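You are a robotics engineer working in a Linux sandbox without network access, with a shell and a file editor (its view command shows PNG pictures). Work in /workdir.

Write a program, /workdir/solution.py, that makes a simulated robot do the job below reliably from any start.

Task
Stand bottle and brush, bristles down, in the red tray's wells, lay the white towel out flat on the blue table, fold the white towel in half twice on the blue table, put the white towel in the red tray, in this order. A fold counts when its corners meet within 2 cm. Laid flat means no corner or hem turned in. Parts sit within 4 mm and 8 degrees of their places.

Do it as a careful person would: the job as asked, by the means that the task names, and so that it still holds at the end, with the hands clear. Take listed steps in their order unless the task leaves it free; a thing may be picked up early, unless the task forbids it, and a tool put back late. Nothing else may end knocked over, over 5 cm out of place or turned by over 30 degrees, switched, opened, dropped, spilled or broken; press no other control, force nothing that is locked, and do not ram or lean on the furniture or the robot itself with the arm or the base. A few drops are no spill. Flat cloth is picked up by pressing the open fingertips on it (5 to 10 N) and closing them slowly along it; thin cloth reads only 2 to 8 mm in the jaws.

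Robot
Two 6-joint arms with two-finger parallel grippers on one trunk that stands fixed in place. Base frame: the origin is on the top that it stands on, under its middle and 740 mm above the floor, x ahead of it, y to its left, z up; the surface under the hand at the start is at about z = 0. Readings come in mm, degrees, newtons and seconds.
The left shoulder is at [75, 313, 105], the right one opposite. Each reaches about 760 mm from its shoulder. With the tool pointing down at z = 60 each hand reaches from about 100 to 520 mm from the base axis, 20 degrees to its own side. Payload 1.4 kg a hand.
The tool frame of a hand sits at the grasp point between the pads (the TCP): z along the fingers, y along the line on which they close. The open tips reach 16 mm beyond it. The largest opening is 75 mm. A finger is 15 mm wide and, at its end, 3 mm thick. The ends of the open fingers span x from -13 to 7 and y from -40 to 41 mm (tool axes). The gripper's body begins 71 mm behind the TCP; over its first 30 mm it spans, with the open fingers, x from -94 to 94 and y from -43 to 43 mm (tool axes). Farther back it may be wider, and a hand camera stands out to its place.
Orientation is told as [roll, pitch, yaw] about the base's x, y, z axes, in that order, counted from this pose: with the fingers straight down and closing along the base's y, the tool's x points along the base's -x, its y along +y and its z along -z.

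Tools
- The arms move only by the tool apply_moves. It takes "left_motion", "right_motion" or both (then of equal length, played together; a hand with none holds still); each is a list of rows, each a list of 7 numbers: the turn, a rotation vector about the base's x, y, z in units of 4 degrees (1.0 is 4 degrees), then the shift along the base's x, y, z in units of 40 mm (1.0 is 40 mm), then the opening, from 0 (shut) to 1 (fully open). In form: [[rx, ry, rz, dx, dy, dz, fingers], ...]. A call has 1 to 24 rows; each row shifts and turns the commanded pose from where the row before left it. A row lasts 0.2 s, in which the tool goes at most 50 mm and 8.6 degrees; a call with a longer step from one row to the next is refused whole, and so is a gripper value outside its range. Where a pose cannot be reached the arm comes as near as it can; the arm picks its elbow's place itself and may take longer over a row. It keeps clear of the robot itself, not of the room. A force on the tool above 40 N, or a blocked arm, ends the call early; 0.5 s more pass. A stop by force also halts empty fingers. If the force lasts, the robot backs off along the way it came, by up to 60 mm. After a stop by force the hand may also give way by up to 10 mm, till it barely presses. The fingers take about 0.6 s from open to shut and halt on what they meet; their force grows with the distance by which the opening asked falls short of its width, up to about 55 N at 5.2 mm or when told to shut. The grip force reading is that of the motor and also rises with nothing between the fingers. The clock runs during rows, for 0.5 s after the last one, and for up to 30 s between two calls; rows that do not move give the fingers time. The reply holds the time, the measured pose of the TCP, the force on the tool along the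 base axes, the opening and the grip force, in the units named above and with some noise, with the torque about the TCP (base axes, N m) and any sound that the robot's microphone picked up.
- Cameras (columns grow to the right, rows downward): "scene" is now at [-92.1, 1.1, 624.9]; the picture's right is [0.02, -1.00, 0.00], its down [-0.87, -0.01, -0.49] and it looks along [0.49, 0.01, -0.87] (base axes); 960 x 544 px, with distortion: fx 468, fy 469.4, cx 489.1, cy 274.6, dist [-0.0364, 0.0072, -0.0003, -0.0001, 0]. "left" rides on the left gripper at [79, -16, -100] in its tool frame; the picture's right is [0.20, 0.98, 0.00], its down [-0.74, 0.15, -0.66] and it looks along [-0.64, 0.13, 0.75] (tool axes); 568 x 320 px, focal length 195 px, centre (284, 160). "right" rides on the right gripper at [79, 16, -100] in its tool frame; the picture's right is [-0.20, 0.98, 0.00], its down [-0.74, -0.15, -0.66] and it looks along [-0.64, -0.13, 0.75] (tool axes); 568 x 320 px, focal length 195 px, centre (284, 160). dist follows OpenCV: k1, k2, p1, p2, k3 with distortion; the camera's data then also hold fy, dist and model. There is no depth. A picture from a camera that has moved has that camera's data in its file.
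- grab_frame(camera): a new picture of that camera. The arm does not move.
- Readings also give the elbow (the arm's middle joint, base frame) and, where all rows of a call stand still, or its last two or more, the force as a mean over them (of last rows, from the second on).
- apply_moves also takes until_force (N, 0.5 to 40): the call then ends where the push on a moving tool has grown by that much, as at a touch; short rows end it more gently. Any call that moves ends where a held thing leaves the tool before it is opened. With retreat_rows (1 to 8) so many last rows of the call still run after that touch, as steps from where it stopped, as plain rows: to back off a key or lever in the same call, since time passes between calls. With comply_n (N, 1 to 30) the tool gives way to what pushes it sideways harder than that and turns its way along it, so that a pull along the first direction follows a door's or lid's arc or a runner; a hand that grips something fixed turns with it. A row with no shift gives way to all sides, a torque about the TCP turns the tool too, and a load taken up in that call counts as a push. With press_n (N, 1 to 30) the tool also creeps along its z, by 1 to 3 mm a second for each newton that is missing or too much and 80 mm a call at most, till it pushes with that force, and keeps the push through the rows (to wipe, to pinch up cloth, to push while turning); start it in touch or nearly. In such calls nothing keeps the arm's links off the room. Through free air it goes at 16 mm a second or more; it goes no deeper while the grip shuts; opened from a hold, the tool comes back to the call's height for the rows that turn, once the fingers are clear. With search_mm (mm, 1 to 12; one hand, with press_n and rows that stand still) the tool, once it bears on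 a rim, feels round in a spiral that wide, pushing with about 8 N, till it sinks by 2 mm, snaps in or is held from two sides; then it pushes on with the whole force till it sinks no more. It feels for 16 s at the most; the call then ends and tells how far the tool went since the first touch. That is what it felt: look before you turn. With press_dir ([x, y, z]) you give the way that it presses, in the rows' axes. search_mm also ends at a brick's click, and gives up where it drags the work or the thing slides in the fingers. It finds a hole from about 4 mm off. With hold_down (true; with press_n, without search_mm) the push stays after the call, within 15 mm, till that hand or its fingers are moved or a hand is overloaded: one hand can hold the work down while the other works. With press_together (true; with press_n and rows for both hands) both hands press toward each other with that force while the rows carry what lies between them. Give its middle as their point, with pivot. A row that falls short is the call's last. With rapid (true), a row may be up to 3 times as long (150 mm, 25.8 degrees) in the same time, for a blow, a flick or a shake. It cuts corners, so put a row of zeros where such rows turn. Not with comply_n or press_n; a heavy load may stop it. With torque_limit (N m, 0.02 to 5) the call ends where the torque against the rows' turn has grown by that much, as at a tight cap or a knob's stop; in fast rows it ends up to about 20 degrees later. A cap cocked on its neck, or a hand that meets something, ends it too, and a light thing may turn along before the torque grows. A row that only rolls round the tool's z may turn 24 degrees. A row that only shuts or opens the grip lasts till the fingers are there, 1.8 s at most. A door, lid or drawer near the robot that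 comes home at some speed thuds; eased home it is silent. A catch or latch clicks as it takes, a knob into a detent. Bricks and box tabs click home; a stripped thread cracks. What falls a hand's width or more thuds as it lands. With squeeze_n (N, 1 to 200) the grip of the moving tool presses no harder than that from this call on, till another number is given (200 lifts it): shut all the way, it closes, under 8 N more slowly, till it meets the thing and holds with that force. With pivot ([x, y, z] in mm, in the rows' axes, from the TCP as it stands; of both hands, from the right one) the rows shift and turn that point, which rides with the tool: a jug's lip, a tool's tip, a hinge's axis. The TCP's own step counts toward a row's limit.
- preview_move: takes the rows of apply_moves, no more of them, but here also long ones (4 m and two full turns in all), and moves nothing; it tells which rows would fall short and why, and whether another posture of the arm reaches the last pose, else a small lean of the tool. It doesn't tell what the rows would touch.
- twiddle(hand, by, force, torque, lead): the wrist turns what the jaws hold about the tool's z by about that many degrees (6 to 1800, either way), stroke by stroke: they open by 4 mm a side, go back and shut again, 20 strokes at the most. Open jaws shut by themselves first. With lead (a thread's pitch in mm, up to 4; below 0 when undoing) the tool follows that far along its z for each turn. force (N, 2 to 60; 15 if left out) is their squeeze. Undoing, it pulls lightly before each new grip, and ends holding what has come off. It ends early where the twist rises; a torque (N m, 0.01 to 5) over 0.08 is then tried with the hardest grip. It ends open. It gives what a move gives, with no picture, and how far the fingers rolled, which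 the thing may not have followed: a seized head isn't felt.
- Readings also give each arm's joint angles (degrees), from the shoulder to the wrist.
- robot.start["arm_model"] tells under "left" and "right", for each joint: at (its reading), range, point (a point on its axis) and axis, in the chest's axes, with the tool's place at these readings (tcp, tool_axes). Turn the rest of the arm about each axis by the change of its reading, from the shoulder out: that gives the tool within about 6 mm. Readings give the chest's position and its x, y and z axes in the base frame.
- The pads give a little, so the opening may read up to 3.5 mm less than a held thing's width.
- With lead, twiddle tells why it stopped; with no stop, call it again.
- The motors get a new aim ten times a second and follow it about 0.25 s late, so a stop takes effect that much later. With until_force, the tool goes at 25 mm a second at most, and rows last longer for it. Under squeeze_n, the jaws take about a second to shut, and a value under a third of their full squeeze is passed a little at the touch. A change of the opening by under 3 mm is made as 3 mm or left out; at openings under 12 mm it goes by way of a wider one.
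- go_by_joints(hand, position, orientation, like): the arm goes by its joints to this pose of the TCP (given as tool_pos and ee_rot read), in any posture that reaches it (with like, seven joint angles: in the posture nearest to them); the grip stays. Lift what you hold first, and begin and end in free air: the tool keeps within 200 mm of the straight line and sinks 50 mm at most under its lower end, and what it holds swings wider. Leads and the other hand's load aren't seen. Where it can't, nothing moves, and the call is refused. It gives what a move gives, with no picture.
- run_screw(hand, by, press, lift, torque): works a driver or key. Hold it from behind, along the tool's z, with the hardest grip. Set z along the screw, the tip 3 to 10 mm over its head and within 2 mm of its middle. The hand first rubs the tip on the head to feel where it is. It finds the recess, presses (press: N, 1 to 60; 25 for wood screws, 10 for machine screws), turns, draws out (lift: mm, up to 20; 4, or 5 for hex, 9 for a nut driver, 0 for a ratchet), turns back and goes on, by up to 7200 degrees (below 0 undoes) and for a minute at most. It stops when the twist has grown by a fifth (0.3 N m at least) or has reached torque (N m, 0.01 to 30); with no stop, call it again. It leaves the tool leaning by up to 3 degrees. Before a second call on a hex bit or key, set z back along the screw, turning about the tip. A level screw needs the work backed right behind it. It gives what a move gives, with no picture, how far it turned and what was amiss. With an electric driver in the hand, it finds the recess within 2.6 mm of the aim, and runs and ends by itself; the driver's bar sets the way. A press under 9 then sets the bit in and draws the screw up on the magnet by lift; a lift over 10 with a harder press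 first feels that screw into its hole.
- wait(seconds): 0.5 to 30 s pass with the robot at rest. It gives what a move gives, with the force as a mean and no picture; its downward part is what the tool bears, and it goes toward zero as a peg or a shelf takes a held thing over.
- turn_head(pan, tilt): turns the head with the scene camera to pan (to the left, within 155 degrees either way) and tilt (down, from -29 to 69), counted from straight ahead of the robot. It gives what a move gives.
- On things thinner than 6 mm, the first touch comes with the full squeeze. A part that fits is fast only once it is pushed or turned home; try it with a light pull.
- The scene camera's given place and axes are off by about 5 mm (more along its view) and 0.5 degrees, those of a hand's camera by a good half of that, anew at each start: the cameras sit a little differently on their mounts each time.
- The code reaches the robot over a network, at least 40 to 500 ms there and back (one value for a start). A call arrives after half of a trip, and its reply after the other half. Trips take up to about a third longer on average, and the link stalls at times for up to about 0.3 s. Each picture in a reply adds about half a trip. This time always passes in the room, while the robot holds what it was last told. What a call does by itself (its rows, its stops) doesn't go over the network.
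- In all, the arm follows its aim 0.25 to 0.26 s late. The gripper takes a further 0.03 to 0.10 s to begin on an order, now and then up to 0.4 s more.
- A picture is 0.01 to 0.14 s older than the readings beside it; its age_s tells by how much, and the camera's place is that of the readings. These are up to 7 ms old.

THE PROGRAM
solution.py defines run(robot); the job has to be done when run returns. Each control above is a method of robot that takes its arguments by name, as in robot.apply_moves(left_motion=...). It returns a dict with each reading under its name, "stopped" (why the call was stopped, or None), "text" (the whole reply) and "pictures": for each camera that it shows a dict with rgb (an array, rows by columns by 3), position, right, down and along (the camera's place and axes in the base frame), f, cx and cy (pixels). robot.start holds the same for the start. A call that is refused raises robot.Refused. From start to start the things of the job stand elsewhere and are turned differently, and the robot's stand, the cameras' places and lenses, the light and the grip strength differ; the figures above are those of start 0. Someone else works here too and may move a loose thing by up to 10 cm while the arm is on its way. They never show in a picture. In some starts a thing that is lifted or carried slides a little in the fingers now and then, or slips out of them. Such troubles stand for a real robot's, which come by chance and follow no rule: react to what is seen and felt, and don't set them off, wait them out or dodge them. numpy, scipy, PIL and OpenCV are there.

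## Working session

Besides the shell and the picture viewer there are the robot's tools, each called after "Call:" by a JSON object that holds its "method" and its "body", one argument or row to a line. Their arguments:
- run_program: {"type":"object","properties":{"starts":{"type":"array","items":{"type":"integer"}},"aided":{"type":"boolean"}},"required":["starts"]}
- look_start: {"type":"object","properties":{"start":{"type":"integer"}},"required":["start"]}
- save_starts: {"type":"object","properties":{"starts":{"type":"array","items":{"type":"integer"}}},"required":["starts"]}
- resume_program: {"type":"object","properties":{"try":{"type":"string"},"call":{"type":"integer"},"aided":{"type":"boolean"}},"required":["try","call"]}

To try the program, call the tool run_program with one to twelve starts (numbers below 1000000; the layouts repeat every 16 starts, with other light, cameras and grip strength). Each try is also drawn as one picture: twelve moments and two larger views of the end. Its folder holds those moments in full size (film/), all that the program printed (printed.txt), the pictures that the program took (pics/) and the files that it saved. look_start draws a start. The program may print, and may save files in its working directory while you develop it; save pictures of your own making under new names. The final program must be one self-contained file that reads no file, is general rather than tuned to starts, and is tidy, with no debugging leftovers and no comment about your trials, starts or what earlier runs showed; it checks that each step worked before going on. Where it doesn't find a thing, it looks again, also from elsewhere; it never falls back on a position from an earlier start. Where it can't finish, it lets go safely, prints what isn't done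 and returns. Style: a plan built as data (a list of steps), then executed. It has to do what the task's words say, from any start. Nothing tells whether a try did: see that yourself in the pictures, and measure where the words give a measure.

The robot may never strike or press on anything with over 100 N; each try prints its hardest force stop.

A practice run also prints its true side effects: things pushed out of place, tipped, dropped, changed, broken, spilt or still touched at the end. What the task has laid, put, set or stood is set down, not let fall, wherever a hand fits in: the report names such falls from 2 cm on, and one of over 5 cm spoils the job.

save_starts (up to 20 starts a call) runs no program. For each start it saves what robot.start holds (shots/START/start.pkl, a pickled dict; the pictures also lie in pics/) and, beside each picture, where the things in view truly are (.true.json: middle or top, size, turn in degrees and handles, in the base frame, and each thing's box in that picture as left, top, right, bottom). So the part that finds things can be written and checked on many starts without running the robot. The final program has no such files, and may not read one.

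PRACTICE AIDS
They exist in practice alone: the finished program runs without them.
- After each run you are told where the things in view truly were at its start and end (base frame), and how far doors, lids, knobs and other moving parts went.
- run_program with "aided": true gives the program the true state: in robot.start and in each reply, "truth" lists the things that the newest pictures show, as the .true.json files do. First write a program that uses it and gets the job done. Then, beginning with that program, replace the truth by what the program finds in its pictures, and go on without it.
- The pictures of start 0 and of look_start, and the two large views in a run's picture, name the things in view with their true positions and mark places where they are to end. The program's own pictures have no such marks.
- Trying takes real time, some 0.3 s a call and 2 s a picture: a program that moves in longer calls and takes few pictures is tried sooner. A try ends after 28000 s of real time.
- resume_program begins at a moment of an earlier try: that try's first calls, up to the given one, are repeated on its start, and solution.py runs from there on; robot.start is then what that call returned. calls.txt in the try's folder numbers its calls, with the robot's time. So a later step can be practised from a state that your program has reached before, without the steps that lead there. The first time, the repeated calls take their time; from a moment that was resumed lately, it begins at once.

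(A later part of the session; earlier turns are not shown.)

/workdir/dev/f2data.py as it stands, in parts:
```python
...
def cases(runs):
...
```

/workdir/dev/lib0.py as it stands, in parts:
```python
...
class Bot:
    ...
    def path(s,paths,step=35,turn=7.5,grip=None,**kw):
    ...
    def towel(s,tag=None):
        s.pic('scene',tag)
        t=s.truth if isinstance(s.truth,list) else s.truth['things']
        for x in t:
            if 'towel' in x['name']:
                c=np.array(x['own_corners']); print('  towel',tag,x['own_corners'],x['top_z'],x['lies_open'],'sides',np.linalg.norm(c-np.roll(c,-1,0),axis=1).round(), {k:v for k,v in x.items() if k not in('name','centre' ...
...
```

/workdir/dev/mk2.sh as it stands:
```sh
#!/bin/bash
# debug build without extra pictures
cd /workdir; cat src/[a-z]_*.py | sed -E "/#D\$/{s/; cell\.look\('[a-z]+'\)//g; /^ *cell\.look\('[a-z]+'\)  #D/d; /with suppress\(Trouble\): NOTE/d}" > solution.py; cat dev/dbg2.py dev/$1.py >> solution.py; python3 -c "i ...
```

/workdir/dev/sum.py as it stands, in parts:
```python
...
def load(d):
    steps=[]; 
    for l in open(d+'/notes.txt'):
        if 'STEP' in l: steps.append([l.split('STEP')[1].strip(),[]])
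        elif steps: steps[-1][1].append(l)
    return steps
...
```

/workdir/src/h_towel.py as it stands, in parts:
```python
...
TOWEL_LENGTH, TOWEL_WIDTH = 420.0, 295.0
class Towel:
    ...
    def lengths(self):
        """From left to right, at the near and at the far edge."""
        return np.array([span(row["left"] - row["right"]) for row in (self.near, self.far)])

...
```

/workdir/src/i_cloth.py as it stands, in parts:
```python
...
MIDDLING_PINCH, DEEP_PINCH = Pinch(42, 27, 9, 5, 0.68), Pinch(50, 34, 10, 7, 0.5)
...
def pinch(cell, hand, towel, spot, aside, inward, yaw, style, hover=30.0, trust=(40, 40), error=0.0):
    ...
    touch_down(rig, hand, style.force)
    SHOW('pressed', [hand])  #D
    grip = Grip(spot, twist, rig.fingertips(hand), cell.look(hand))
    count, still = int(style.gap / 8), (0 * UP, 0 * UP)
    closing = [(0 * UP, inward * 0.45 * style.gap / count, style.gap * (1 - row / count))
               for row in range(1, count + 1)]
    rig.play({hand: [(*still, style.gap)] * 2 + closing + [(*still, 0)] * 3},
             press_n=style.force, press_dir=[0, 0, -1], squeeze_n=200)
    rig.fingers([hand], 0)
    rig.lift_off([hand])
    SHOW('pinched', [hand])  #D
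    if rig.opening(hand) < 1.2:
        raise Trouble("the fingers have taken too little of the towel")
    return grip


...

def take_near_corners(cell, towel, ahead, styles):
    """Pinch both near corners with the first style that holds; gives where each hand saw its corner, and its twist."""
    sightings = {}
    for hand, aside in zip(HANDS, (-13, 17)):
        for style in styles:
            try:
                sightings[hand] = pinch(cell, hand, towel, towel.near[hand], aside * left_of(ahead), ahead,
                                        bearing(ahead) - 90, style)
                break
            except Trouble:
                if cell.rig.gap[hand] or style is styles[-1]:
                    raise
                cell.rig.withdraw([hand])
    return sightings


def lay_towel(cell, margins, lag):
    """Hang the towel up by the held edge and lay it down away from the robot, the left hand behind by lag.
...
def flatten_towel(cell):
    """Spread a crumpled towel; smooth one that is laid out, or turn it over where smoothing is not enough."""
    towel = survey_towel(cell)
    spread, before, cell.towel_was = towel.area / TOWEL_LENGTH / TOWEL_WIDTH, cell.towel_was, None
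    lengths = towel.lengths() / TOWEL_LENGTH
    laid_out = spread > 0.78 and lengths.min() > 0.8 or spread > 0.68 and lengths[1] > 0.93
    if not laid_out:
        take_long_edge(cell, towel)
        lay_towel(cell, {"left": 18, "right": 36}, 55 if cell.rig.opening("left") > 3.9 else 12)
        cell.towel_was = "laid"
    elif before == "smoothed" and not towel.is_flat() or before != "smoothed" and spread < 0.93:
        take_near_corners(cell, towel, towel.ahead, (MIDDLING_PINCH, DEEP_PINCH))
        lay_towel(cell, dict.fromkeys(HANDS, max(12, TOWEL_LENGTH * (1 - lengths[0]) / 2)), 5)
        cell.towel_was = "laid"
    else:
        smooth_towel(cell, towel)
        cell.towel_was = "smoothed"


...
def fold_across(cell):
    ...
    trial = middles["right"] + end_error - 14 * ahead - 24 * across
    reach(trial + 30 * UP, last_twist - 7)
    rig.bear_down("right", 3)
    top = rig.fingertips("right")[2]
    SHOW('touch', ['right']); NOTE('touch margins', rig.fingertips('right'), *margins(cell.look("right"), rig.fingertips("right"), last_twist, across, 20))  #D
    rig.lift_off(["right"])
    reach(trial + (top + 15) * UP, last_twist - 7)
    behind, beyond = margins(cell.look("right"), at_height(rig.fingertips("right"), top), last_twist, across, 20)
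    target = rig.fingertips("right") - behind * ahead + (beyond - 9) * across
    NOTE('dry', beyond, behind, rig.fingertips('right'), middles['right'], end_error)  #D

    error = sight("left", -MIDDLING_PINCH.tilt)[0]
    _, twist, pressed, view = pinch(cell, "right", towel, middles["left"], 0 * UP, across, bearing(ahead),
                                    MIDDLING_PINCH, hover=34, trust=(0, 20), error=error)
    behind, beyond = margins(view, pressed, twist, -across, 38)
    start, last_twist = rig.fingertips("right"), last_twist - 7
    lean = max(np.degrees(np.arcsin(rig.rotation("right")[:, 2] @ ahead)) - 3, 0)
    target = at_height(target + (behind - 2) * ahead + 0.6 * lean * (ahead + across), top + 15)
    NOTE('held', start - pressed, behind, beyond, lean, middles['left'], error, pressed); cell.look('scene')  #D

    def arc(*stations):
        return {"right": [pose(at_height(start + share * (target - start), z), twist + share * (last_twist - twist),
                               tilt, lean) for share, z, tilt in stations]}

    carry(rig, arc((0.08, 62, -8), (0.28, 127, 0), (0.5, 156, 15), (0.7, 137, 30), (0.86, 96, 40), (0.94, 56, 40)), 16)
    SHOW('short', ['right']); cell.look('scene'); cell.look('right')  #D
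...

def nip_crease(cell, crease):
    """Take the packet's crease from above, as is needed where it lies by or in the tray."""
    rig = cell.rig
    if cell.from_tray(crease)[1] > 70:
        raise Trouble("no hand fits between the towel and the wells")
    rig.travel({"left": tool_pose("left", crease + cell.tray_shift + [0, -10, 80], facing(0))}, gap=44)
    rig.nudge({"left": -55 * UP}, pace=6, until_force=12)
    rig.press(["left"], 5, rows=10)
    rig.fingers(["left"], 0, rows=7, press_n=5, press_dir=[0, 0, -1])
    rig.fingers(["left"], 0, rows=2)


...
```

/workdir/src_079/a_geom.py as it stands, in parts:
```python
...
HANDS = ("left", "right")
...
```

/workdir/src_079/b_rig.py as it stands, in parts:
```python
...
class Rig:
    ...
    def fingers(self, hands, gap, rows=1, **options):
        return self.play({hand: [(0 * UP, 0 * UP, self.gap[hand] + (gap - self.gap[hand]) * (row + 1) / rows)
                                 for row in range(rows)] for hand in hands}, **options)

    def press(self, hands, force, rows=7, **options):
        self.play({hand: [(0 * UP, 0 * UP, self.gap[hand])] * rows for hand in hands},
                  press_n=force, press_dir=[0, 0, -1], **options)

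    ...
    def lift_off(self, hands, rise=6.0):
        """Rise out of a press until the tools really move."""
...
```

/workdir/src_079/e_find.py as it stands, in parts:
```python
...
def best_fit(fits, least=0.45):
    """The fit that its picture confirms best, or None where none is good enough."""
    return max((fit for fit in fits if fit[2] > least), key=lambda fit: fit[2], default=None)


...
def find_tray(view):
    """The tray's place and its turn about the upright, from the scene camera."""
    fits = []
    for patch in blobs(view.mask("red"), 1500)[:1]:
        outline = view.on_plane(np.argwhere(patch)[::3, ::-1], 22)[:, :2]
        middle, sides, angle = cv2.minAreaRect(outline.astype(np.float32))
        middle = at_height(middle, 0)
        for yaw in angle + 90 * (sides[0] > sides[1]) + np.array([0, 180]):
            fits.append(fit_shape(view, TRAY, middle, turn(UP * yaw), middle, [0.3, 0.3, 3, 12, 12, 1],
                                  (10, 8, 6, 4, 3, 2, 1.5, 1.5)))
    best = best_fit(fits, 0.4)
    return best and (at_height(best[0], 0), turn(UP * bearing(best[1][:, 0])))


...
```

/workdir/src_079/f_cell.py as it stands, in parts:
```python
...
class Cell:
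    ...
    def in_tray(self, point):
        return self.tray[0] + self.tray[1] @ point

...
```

```bash
cd /workdir && python3 - <<'P'
import pickle,glob,numpy as np
for d in sorted(glob.glob('runs/079_*')+glob.glob('runs/080_*')):
    L=pickle.load(open(d+'/log.pkl','rb'))
    o=[(n['left_opening'],n['left_finger_force']) for t,c,p,n,_ in L if c=='left' and 15<n['left_opening']<39 and n['clock']<200 and n['left_finger_force']>2]
    cr=[l.split(' o')[-1].strip() for l in open(d+'/notes.txt') if ' crease ' in l or ' raised ' in l]
    print(d[-12:],sorted({round(g/5)*5 for _,g in o}),cr)
P
cat dev/f2mid.py; python3 dev/f2mid.py 079 080
```

```text
079_start164 [45, 50] []
079_start165 [60] ['8.9 g34.0', '8.6 g31.6']
079_start166 [50, 55] ['7.0 g22.1', '6.0 g17.0']
079_start167 [50, 55] ['8.2 g49.7', '7.8 g47.9']
079_start168 [55] ['8.4 g52.5', '8.4 g51.6']
079_start169 [50] ['8.4 g48.0', '8.2 g47.9']
079_start170 [50, 55] ['5.4 g9.7', '4.8 g7.8']
079_start171 [55, 60] ['6.4 g37.7', '4.8 g59.7']
079_start172 [50] ['8.4 g51.8', '8.0 g49.8']
079_start173 [50] ['8.4 g19.9', '7.3 g15.0']
079_start174 [55] ['8.5 g55.6', '8.1 g53.8']
079_start175 [50] ['7.5 g41.3', '6.8 g37.5']
080_start177 [50, 55, 60] ['9.0 g57.8', '9.0 g57.9']
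080_start178 [50] []
080_start179 [55] []
080_start181 [60] ['8.7 g51.0', '8.7 g50.2']
080_start182 [50, 55] ['8.6 g50.5', '8.6 g50.3']
080_start184 [50, 55] ['9.0 g54.7', '8.7 g54.8']
080_start185 [50, 55] ['8.7 g46.8', '8.4 g45.5']
080_start186 [55] ['7.8 g51.2', '7.8 g50.7']
080_start187 [55, 60] ['7.7 g52.3', '7.4 g51.7']
080_start189 [50, 55] ['8.1 g30.6', '7.5 g27.9']
080_start190 [55, 60] ['8.1 g58.6', '8.1 g57.8']
080_start191 [50] ['8.6 g49.9', '8.2 g48.0']
import sys; sys.path.insert(0,'/workdir/dev')
from f2data import *
def vecs(l): return [np.array(v.split(),float) for v in re.findall(r'\[([-\d. ]+)\]',l)]
M=[]
for run,d,a,b,E,ls,o in cases(sys.argv[1:]):
    tr=[l for l in open(d+'/trace.txt') if '[[' in l]; t=[float(l.split()[0]) for l in ls if ' over R' in l][0]
    ov=[cs(l) for l in tr if float(l.split()[0])<=t+.05][-1][o]
    mid=lambda c:((c[2]+c[3]-c[0]-c[1])/2)[:2]
    hs=[l for l in ls if 'hand sees' in l]; held=[vecs(l)[0] for l in ls if ' held' in l][-1]; dry=[l for l in ls if ' dry' in l][0].split()[2]
    pin=[l for l in ls if 'pinched' in l][-1]; op=re.search(r' o(\S+)',pin).group(1)
    M.append(mid(b))
    print(run,d.split('start')[1],'mid',mid(b),'over',mid(ov),'z',ov[2:,2],'bottom moved',((b[0]+b[1]-a[0]-a[1])/2)[:2],'o',op,'held',held[:2],'dry',dry,'tw',[l.split()[-2] for l in hs],'skew',round((a[2]+a[3]-a[0]-a[1])[0]/2),'S',round(sp(b)))
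print(np.mean(M,0),np.std(M,0))
079 164 mid [-29.    7.5] over [-29.5  11. ] z [35.  8.] bottom moved [1.5 2.5] o 6.0 held [ -2.1 -27.4] dry 13.0 tw ['2', '0', '0'] skew 10 S 78
079 165 mid [-1.5  1.5] over [-6.5  4.5] z [19. 40.] bottom moved [1.5 2.5] o 4.0 held [  1.2 -24.1] dry 11.0 tw ['-4', '2', '2'] skew 8 S 14
079 166 mid [-6.   0.5] over [-11.    4.5] z [20. 40.] bottom moved [2.5 2.5] o 4.3 held [ -1.8 -20.5] dry 8.0 tw ['0', '0', '0'] skew -2 S 13
079 167 mid [3.  0.5] over [-2.  4.] z [22. 41.] bottom moved [1. 3.] o 6.1 held [ -4.4 -21.4] dry 14.0 tw ['-4', '2', '2'] skew 19 S 11
079 168 mid [  0.5 -11. ] over [-17.5  23. ] z [42. 40.] bottom moved [-1.   3.5] o 4.2 held [ -2.6 -25.5] dry 11.5 tw ['-6', '-6', '-6'] skew -3 S 15
079 169 mid [-6.5  0.5] over [-8.  1.] z [16. 22.] bottom moved [4. 3.] o 6.8 held [ -2.4 -22.4] dry 10.0 tw ['-4', '0', '2'] skew 8 S 14
079 170 mid [13.5 -6. ] over [10.5  0.5] z [39. 44.] bottom moved [-3.5 -0.5] o 4.0 held [ -2.8 -23. ] dry 11.0 tw ['0', '0', '2'] skew 9 S 18
079 171 mid [-7.5  0.5] over [-10.5   2. ] z [22. 29.] bottom moved [2. 6.] o 4.0 held [ -4.9 -22.2] dry 12.5 tw ['-4', '-2', '-2'] skew 6 S 16
079 172 mid [-1.5 -0.5] over [-8.  2.] z [19. 38.] bottom moved [0.5 3. ] o 4.2 held [ -1.3 -21.9] dry 14.5 tw ['-2', '2', '2'] skew 17 S 10
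079 173 mid [-2.5  0. ] over [-8.   2.5] z [20. 39.] bottom moved [-1.  3.] o 4.1 held [ -1.5 -21.5] dry 13.5 tw ['-2', '0', '0'] skew 4 S 14
079 174 mid [ 2.5 -3. ] over [-0.5  0. ] z [25. 34.] bottom moved [0.  2.5] o 6.7 held [ -2.4 -22.2] dry 17.0 tw ['0', '0', '2'] skew 14 S 12
079 175 mid [5. 7.] over [4.  6.5] z [14. 23.] bottom moved [1.5 1. ] o 3.4 held [  1.3 -23.1] dry 8.0 tw ['-4', '-2', '-4'] skew 0 S 14
080 177 mid [-14.5   1. ] over [-16.    1.5] z [15. 26.] bottom moved [2.  1.5] o 4.3 held [ -3.5 -17.9] dry 22.0 tw ['0', '4', '4'] skew 15 S 17
080 179 mid [-47.5  24.5] over [-48.  25.] z [13. 14.] bottom moved [-0.5  2.5] o 4.4 held [ -4.3 -21.6] dry 21.5 tw ['0', '-2', '-2'] skew 12 S 86
080 181 mid [-4.5  3.5] over [-6.   4.5] z [19. 25.] bottom moved [2.  2.5] o 4.3 held [ -4.4 -19.4] dry 25.5 tw ['-2', '2', '2'] skew 20 S 16
080 182 mid [-0.5  1.5] over [-4.   2.5] z [24. 32.] bottom moved [-2. -1.] o 4.1 held [ -3.1 -19.9] dry 26.5 tw ['-4', '-2', '0'] skew 16 S 8
080 184 mid [-3.  3.] over [-12.   10.5] z [23. 49.] bottom moved [-1.  2.] o 4.2 held [ -4.9 -17.9] dry 25.5 tw ['-8', '-8', '-8'] skew 6 S 14
080 185 mid [-2.  3.] over [-4.5  4.5] z [22. 30.] bottom moved [0.  3.5] o 3.9 held [ -3.5 -22.5] dry 24.0 tw ['-2', '-2', '-2'] skew 8 S 10
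080 186 mid [ 1.5 -4. ] over [-5.  -1.5] z [29. 40.] bottom moved [0. 6.] o 4.1 held [ -5.2 -19.1] dry 17.5 tw ['0', '2', '4'] skew 5 S 12
080 187 mid [-2.  -2.5] over [-25.   25.5] z [27. 51.] bottom moved [-1.5  2.5] o 3.8 held [ -5.2 -19. ] dry 30.0 tw ['-4', '-2', '-2'] skew 10 S 9
080 189 mid [-5.  -2.5] over [-10.5   3.5] z [23. 46.] bottom moved [1.  4.5] o 4.2 held [ -5.1 -17.5] dry 25.0 tw ['-2', '4', '2'] skew 17 S 10
080 190 mid [-8.5 -2. ] over [-10.  -1.] z [23. 27.] bottom moved [-2.5 -0.5] o 4.3 held [ -3.2 -19.9] dry 32.5 tw ['-2', '4', '4'] skew 18 S 12
080 191 mid [9.5 6.5] over [7. 6.] z [13. 25.] bottom moved [2. 1.] o 3.9 held [  2.2 -17.9] dry 20.0 tw ['-4', '-2', '-2'] skew 1 S 13
[-4.6  1.3] [12.2  6.4]
```

```bash
cd /workdir && cat dev/f2data.py | head -40; cat > dev/f2r2.py <<'P'
import sys; sys.path.insert(0,'/workdir/dev')
from f2data import *
def nums(l): return [float(v) for v in re.findall(r'-?\d+\.?\d*',l)]
for run,d,a,b,E,ls,o in cases(sys.argv[1:]):
    mid=lambda c:((c[2]+c[3]-c[0]-c[1])/2)[:2]
    h=nums([l for l in ls if ' held' in l][-1])[1:]; dry=nums([l for l in ls if ' dry' in l][0])[1:]; tm=nums([l for l in ls if 'touch margins' in l][0])[1:]
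    ov=[l for l in ls if ' over R' in l][0]; rot=nums(ov)[4:7]
    print(run,d.split('start')[1],'mid',mid(b),'R',(a[0]-a[1])[:2],'L',(a[3]-a[2])[:2],'dry',dry[:2],'touch',tm[3:5],'top',tm[2],'held',h[:2],'behind,beyond,lean',h[3:6],'rot',rot)
P
python3 dev/f2r2.py 080
```

```text
import sys,re,glob,ast,itertools,numpy as np
np.set_printoptions(suppress=True,precision=1,linewidth=200)
def cs(l):
    m=re.search(r'(\[\[.*\]\]) top (\S+)',l)
    return np.array(ast.literal_eval(m.group(1)),float) if m else None
def steps(d):
    S=[]
    for l in open(d+'/notes.txt'):
        if 'STEP' in l: S.append([l.split('STEP')[1].strip(),[]])
        elif S: S[-1][1].append(l)
    return S
def sp(c): return max(np.hypot(*(p-q)[:2]) for p,q in itertools.combinations(c,2))
def cases(runs):
  for run in runs:
    for d in sorted(glob.glob(f'/workdir/runs/{run}_start*'),key=lambda d:int(d.split('start')[1])):
        S=steps(d); f2=[ls for n,ls in S if n=='fold_across']
        if len(f2)!=1 or not any(' over ' in l for l in f2[0]): continue
        L=[cs(l) for l in f2[0] if ' scene' in l and cs(l) is not None]
        if not L: continue
        a,b=L[0],L[-1]; o=[1,0,3,2] if a[1][2]<a[0][2] else [0,1,2,3]
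        st=[ls for n,ls in S if n=='stow_towel']; E=None
        if len(st)==1 and run!='073':
            E=[cs(l) for l in st[0] if ' scene' in l and cs(l) is not None][-1][o]
        yield run,d,a[o],b[o],E,f2[0],o
if __name__=='__main__':
    rng=np.random.default_rng(0); R=[]; shifts=[]
    C=list(cases(sys.argv[1:]))
    shifts=[(E-E[0]-(b-b[0]))[:,:2] for *_,a,b,E,ls,o in C if E is not None]
    for run,d,a,b,E,ls,o in C:
        r=(b-b[0])[:,:2]; R.append(r)
        print(run,d.split('start')[1].rjust(3),'before R',(a[1]-a[0])[:2],'L',(a[2]-a[3])[:2],'after R',r[1],'L',r[2]-r[3],'gain',(r[2]-r[3])[1]+(a[2]-a[3])[1],'z',b[:,2],'S',round(sp(r)),'own',round(np.hypot(*(r[2]-r[3]))))
    top=np.array([0,0,1,1])[:,None]
    for sig in (0,2,3,4,5):
        best=[]
        for ox in (-3,-2,0):
          for oy in (-4,-2,0):
            f=[]
            for r in R:
                c=r-top*((r[2]+r[3]-r[0]-r[1])/2-[ox,oy])
                for _ in range(60):
080 177 mid [-14.5   1. ] R [2. 5.] L [ 4. 10.] dry [22.0, 65.0] touch [62.0, 24.5] top 10.4 held [-3.5, -17.9] behind,beyond,lean [76.0, 8.0, 0.0] rot [39.8, 4.3, -7.2]
080 179 mid [-47.5  24.5] R [6. 3.] L [ 2. 18.] dry [21.5, 64.0] touch [61.0, 23.5] top 7.9 held [-4.3, -21.6] behind,beyond,lean [77.5, 4.0, 0.0] rot [40.0, 4.3, -7.2]
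080 181 mid [-4.5  3.5] R [-4.  3.] L [7. 8.] dry [25.5, 68.5] touch [68.5, 26.0] top 14.2 held [-4.4, -19.4] behind,beyond,lean [77.0, 8.0, 0.0] rot [34.7, -1.9, -9.0]
080 182 mid [-0.5  1.5] R [-1.  2.] L [-3. 15.] dry [26.5, 71.5] touch [71.0, 27.0] top 16.2 held [-3.1, -19.9] behind,beyond,lean [79.5, 7.0, 0.0] rot [38.8, 4.5, -10.1]
080 184 mid [-3.  3.] R [-1.  8.] L [-7. 15.] dry [25.5, 66.0] touch [66.0, 25.5] top 15.3 held [-4.9, -17.9] behind,beyond,lean [78.0, 5.5, 0.0] rot [29.2, -3.1, -12.4]
080 185 mid [-2.  3.] R [-1.  4.] L [-2.  9.] dry [24.0, 67.5] touch [64.0, 26.0] top 11.0 held [-3.5, -22.5] behind,beyond,lean [77.0, 5.0, 0.0] rot [38.6, 3.9, -6.8]
080 186 mid [ 1.5 -4. ] R [-3.  5.] L [-1.  9.] dry [17.5, 62.0] touch [58.5, 19.5] top 1.0 held [-5.2, -19.1] behind,beyond,lean [80.0, 6.0, 0.0] rot [39.9, 4.6, -5.0]
080 187 mid [-2.  -2.5] R [6. 3.] L [-3. 11.] dry [30.0, 66.5] touch [66.0, 32.0] top 18.0 held [-5.2, -19.0] behind,beyond,lean [79.0, 10.0, 0.0] rot [33.2, -2.4, -9.7]
080 189 mid [-5.  -2.5] R [0. 6.] L [-6. 15.] dry [25.0, 69.5] touch [68.5, 27.5] top 16.4 held [-5.1, -17.5] behind,beyond,lean [80.0, 6.0, 0.0] rot [39.1, 4.2, -8.3]
080 190 mid [-8.5 -2. ] R [-3. -2.] L [2. 9.] dry [32.5, 71.0] touch [73.0, 33.5] top 18.2 held [-3.2, -19.9] behind,beyond,lean [78.5, 9.5, 0.0] rot [39.5, 5.7, -8.7]
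080 191 mid [9.5 6.5] R [0. 4.] L [-2. 10.] dry [20.0, 64.0] touch [61.0, 22.5] top 10.0 held [2.2, -17.9] behind,beyond,lean [82.0, 7.5, 16.25614310053494] rot [43.3, -4.0, -18.6]
```

```bash
cd /workdir && python3 - <<'P'
s=open('src/b_rig.py').read()
s=s.replace('''    def press(self, hands, force, rows=7, **options):''','''    def tighten(self, hand):
        """Shut the fingers anew, for they may have halted on soft cloth before they grip it."""
        self.fingers([hand], 0, squeeze_n=45)
        self.fingers([hand], 0, squeeze_n=200)

    def press(self, hands, force, rows=7, **options):''')
open('src/b_rig.py','w').write(s)
s=open('src/i_cloth.py').read()
s=s.replace('''    rig.fingers([hand], 0)
    rig.lift_off([hand])
''','''    rig.tighten(hand)
    rig.lift_off([hand])
''')
s=s.replace('''        nip_crease(cell, crease)
    rig.lift_off(["left"])''','''        nip_crease(cell, crease)
    rig.tighten("left")
    rig.lift_off(["left"])''')
s=s.replace('''    rig.fingers(["left"], 0, rows=7, press_n=5, press_dir=[0, 0, -1])
    rig.fingers(["left"], 0, rows=2)
''','''    rig.fingers(["left"], 0, rows=7, press_n=5, press_dir=[0, 0, -1])
''')
s=s.replace("(beyond - 9) * across","(beyond - 6.5) * across")
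s=s.replace("(behind - 2) * ahead + 0.6 * lean * (ahead + across)","(behind - 1.5) * ahead + lean * across")
s=s.replace('''def take_near_corners(cell, towel, ahead, styles):''','''def take_near_corners(cell, towel, ahead, styles, left_margin=13):''')
s=s.replace("for hand, aside in zip(HANDS, (-13, 17)):","for hand, aside in zip(HANDS, (-left_margin, 17)):")
s=s.replace('''        take_near_corners(cell, towel, towel.ahead, (MIDDLING_PINCH, DEEP_PINCH))
        lay_towel(cell, dict.fromkeys(HANDS, max(12, TOWEL_LENGTH * (1 - lengths[0]) / 2)), 5)
''','''        margin = max(12, TOWEL_LENGTH * (1 - lengths[0]) / 2)
        crowding = np.clip(towel.near["left"][1] + 25 - cell.in_tray([0, -165, 0])[1], 0, 40)
        take_near_corners(cell, towel, towel.ahead, (MIDDLING_PINCH, DEEP_PINCH), 13 + crowding)
        lay_towel(cell, {"left": margin + crowding, "right": margin}, 5)
''')
open('src/i_cloth.py','w').write(s)
s=open('src/e_find.py').read()
s=s.replace("best = best_fit(fits, 0.4)","best = best_fit(fits, 0.38)")
open('src/e_find.py','w').write(s)
P
cat dev/f1slip.py; python3 dev/f1slip.py | tail -22
```

```text
import sys,re,glob,ast,numpy as np
for d in sorted(glob.glob('/workdir/runs/0[4-9]*_start*')):
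    try: N=open(d+'/notes.txt').read().split('\n')
    except: continue
    idx=[i for i,l in enumerate(N) if 'STEP' in l]+[len(N)]
    for a,b in zip(idx,idx[1:]):
        if 'fold_away' not in N[a]: continue
        ls=N[a:b]; o=lambda l:re.findall(r' o(\S+) g(\S+)',l)
        h=[l for l in ls if 'held left' in l]
        if not h: continue
        pin=[l for l in ls if 'pinched L' in l][-1]; pr=[l for l in ls if 'pressed L' in l][-1]; pul=[l for l in ls if ' pulled' in l]; ov=[l for l in ls if ' over L' in l]; cut=[l for l in ls if 'CUT' in l and float(l.split()[0])>float(h[0].split()[0])]
        size=[l for l in ls if ' size' in l]
        print(d[-12:],'SLIP' if cut else '    ',h[0].split('left')[1],'gap',o(pr)[0][0],'pin',o(pin)[0][0],'pull',o(pul[0])[0][0] if pul else '-','over',o(ov[0])[0][0] if ov else '-',size[0].split('size')[1] if size else '', cut[0][11:32] if cut else '')
079_start169       [ 17.6 -15.3  17. ] gap 31.9 pin 2.4 pull 2.4 over 2.2  [431.8 425.7] [152.6 146. ] 
079_start170       [ 16.5 -17.3  18.2] gap 31.8 pin 2.2 pull 2.2 over 2.2  [420.  410.6] [149.1 140. ] 
079_start171       [ 14.4 -14.9  20.6] gap 31.9 pin 2.2 pull 2.2 over 2.2  [422.9 416.6] [149.2 143.1] 
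079_start172       [ 16.9 -13.2  17.5] gap 31.5 pin 2.4 pull 2.4 over 2.4  [422.2 408.5] [148.3 139.8] 
079_start173       [ 15.6 -16.9  18.8] gap 31.6 pin 2.4 pull 2.4 over 2.4  [428.2 423.7] [151.4 149.1] 
079_start174       [ 19.6 -10.9  11.5] gap 32.2 pin 2.2 pull 2.2 over 2.2  [426.6 416.2] [148.8 147.2] 
079_start175 SLIP  [16.7 -9.3 14.1] gap 32.3 pin 2.7 pull - over -  [414.3 423.5] [296.4 301.7] L [209.1, 67.5, 36.4]
079_start175       [ 20.  -16.1  12.3] gap 32.0 pin 2.4 pull 2.4 over 2.4  [427.8 436.9] [132.4 148.3] 
080_start177       [ 17.2 -13.7   6. ] gap 32.0 pin 2.3 pull 2.0 over 2.0  [421.9 429.7] [138.7 146.8] 
080_start179       [ 12.7 -13.9  11.2] gap 32.0 pin 2.3 pull 2.3 over 2.3  [421.5 426.9] [140.  147.9] 
080_start181 SLIP  [ 16.2 -11.4  10.9] gap 32.2 pin 1.9 pull - over -  [419.  417.4] [297.1 292. ] L [166.4, -104.5, 34.
080_start181 SLIP  [ 16.1 -13.2  10.8] gap 31.9 pin 2.2 pull - over -  [416.5 418.2] [294.2 286.1] L [173.6, -97.9, 35.3
080_start181       [ 16.2 -15.   15. ] gap 31.9 pin 2.5 pull 2.2 over 2.2  [428.4 422.5] [141.1 145. ] 
080_start182       [ 16.6 -14.6  20.9] gap 31.9 pin 2.3 pull 2.3 over 2.3  [425.7 424.3] [133.7 146.6] 
080_start184       [ 12.4 -14.   22.6] gap 31.8 pin 2.1 pull 2.1 over 2.1  [425.9 415.5] [149.7 150.5] 
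080_start185       [ 16.8 -13.2  14.1] gap 32.5 pin 2.2 pull 1.1 over 1.1  [431.4 421.8] [154.1 145.4] 
080_start186       [ 19.6 -13.   18. ] gap 32.0 pin 2.4 pull 2.4 over 2.4  [426.1 421.1] [151.5 149. ] 
080_start187       [ 13.4 -12.4  21.3] gap 31.7 pin 2.4 pull 2.4 over 2.2  [415.  421.2] [128.8 147.7] 
080_start189       [ 16.5 -13.9  17.6] gap 31.5 pin 2.4 pull 2.4 over 2.4  [422.5 414.8] [145.3 144.1] 
080_start190 SLIP  [ 17.9 -12.7   8.8] gap 31.6 pin 2.3 pull - over -  [411.8 415.8] [293.4 295.7] L [173.6, 12.6, 33.8]
080_start190       [ 15.7 -13.7  11.3] gap 32.2 pin 2.3 pull 2.3 over 2.3  [418.8 417.1] [142.7 146.4] 
080_start191       [ 17.  -11.6  19.7] gap 32.4 pin 2.3 pull 2.3 over 2.3  [424.9 418.2] [152.9 148.5] 
```

```bash
cd /workdir && python3 dev/f1slip.py | grep -c . ; python3 dev/f1slip.py | grep SLIP | cut -c1-150; for s in 181 190; do grep -E "CUT|held|pressed|pinched|hand sees|STEP fold_aw" runs/080_start$s/notes.txt | awk '/fold_away/{f=1} f' | head -17 | cut -c1-230; echo; done
```

```text
111
/044_start94 SLIP  [ 16.6 -13.7   8.1] gap 31.8 pin 2.0 pull - over -  [414.1 415.8] [296.8 291.8] L [192.7, 12.3, 35.4]
049_start126 SLIP  [ 17.  -15.7   4.6] gap 32.5 pin 2.3 pull - over -  [415.7 417.4] [294.6 293.9] L [206.9, 16.1, 24.8]
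071_start146 SLIP  [ 16.5 -10.8  13.2] gap 32.4 pin 2.3 pull - over -  [414.4 412. ] [295.7 294.6] L [173.1, -22.0, 34.2
073_start158 SLIP  [ 17.3 -15.1   8.3] gap 31.6 pin 2.4 pull 2.0 over -  [421. 426.] [140.4 147.2] L [462.1, 8.9, 34.7] 
079_start164 SLIP  [ 16.4 -14.9   9.9] gap 31.8 pin 2.2 pull 2.0 over -  [418.6 415. ] [173.9 169.6] L [369.0, -39.6, 99.1
079_start175 SLIP  [16.7 -9.3 14.1] gap 32.3 pin 2.7 pull - over -  [414.3 423.5] [296.4 301.7] L [209.1, 67.5, 36.4]
080_start181 SLIP  [ 16.2 -11.4  10.9] gap 32.2 pin 1.9 pull - over -  [419.  417.4] [297.1 292. ] L [166.4, -104.5, 34.
080_start181 SLIP  [ 16.1 -13.2  10.8] gap 31.9 pin 2.2 pull - over -  [416.5 418.2] [294.2 286.1] L [173.6, -97.9, 35.3
080_start190 SLIP  [ 17.9 -12.7   8.8] gap 31.6 pin 2.3 pull - over -  [411.8 415.8] [293.4 295.7] L [173.6, 12.6, 33.8]
 185.8 STEP fold_away
 198.1 hand sees left [200.  -87.5   0. ] [-3.3  4.8  0. ] 4 0.99
 206.4 pressed L [195.7, -95.8, 23.3] [16.9, -1.5, -82.4] F[-0.7, -1.5, 4.8] o32.2 g0.0 
 211.6 pinched L [208.4, -90.9, 25.7] [16.7, -0.6, -82.2] F[-1.3, 3.0, -0.8] o1.9 g37.9 
 216.1 hand sees right [ 230.9 -505.5    0. ] [3.9 3.1 0. ] 2 0.85
 222.4 pressed R [232.2, -486.3, 22.1] [16.9, -0.8, -84.5] F[-1.1, -0.7, 7.1] o32.2 g0.0 
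 227.5 pinched R [247.4, -479.9, 29.5] [17.7, 0.6, -84.3] F[-0.8, 0.3, -0.6] o2.2 g59.6 
 227.5 held left [ 16.2 -11.4  10.9]
 227.5 held right [18.3 20.4 14.2]
 229.8 CUT L [166.4, -104.5, 34.4] [1.5, -0.3, -82.2] F[0.7, 0.1, -0.4] o0.0 g13.3 R [202.0, -492.3, 35.2] [2.6, -0.5, -83.9] F[0.2, 0.7, -0.6] o2.2 g59.3 stopped in row 7 (left hand): the held thing left the tool; 
 229.8 trouble L [166.4, -104.5, 34.4] [1.5, -0.3, -82.2] F[0.7, 0.1, -0.4] o0.0 g13.3 R [202.0, -492.3, 35.2] [2.6, -0.5, -83.9] F[0.2, 0.7, -0.6] o2.2 g59.3 stopped in row 7 (left hand): the held thing left the tool; 
 276.5 STEP fold_away
 286.5 hand sees left [201.  -81.4   0. ] [-2.2  5.9  0. ] 2 0.99
 294.8 pressed L [196.8, -87.9, 23.0] [16.8, -0.8, -87.0] F[0.0, -2.1, 5.7] o31.9 g0.0 
 300.4 pinched L [209.6, -85.5, 25.5] [17.0, -0.2, -87.3] F[-0.2, 2.3, 0.5] o2.2 g60.1 
 305.1 hand sees right [ 198.9 -501.5    0. ] [5.9 2.2 0. ] 2 0.85
 310.6 pressed R [202.0, -483.5, 22.6] [17.4, -1.3, -86.9] F[-1.9, -0.1, 6.4] o32.2 g0.1 

 266.0 STEP fold_away
 277.4 hand sees left [229.5  36.    0. ] [-22.5  -5.2   0. ] 6 0.99
 288.2 pressed L [204.8, 20.7, 18.2] [16.8, -1.6, -86.0] F[-0.9, 0.2, 5.6] o31.6 g0.0 
 294.6 pinched L [219.9, 23.9, 22.7] [17.4, -0.7, -86.0] F[-1.8, 2.6, -1.2] o2.3 g44.3 
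 300.3 hand sees right [ 221.5 -380.2    0. ] [-5.1 15.7  0. ] 4 0.91
 309.3 pressed R [213.1, -344.7, 17.9] [17.4, -1.3, -87.6] F[-2.3, -0.4, 7.5] o31.6 g0.1 
 315.7 pinched R [225.8, -342.2, 25.1] [17.0, -0.3, -87.6] F[-0.4, -0.3, -2.7] o2.0 g35.9 
 315.7 held left [ 17.9 -12.7   8.8]
 315.7 held right [14.6 19.3  9.8]
 318.1 CUT L [173.6, 12.6, 33.8] [0.5, -0.2, -85.6] F[-1.0, 2.3, -1.2] o2.3 g42.4 R [179.9, -352.4, 32.6] [0.4, -0.3, -87.1] F[-1.0, 0.8, -1.6] o0.0 g11.6 stopped in row 7 (right hand): the held thing left the tool;
 318.1 trouble L [173.6, 12.6, 33.8] [0.5, -0.2, -85.6] F[-1.0, 2.3, -1.2] o2.3 g42.4 R [179.9, -352.4, 32.6] [0.4, -0.3, -87.1] F[-1.0, 0.8, -1.6] o0.0 g11.6 stopped in row 7 (right hand): the held thing left the tool;
 372.1 STEP fold_away
 383.4 hand sees left [207.7  31.7   0. ] [-21.5  -5.1   0. ] 6 0.98
 391.0 pressed L [183.5, 15.3, 18.6] [16.8, -2.0, -85.5] F[-0.5, -1.0, 5.8] o32.2 g0.2 
 397.5 pinched L [197.3, 19.0, 25.6] [17.4, -0.7, -85.3] F[-0.8, -2.4, -0.6] o2.3 g57.9 
 403.3 hand sees right [ 201.8 -386.5    0. ] [-4.2 17.7  0. ] 4 0.89
 410.3 pressed R [194.2, -347.6, 18.3] [16.8, -0.9, -87.3] F[-0.2, 0.2, 6.1] o31.9 g0.1 
```

```bash
cd /workdir && bash dev/mk2.sh p4 | tail -1
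```

```text
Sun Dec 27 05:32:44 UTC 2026
```

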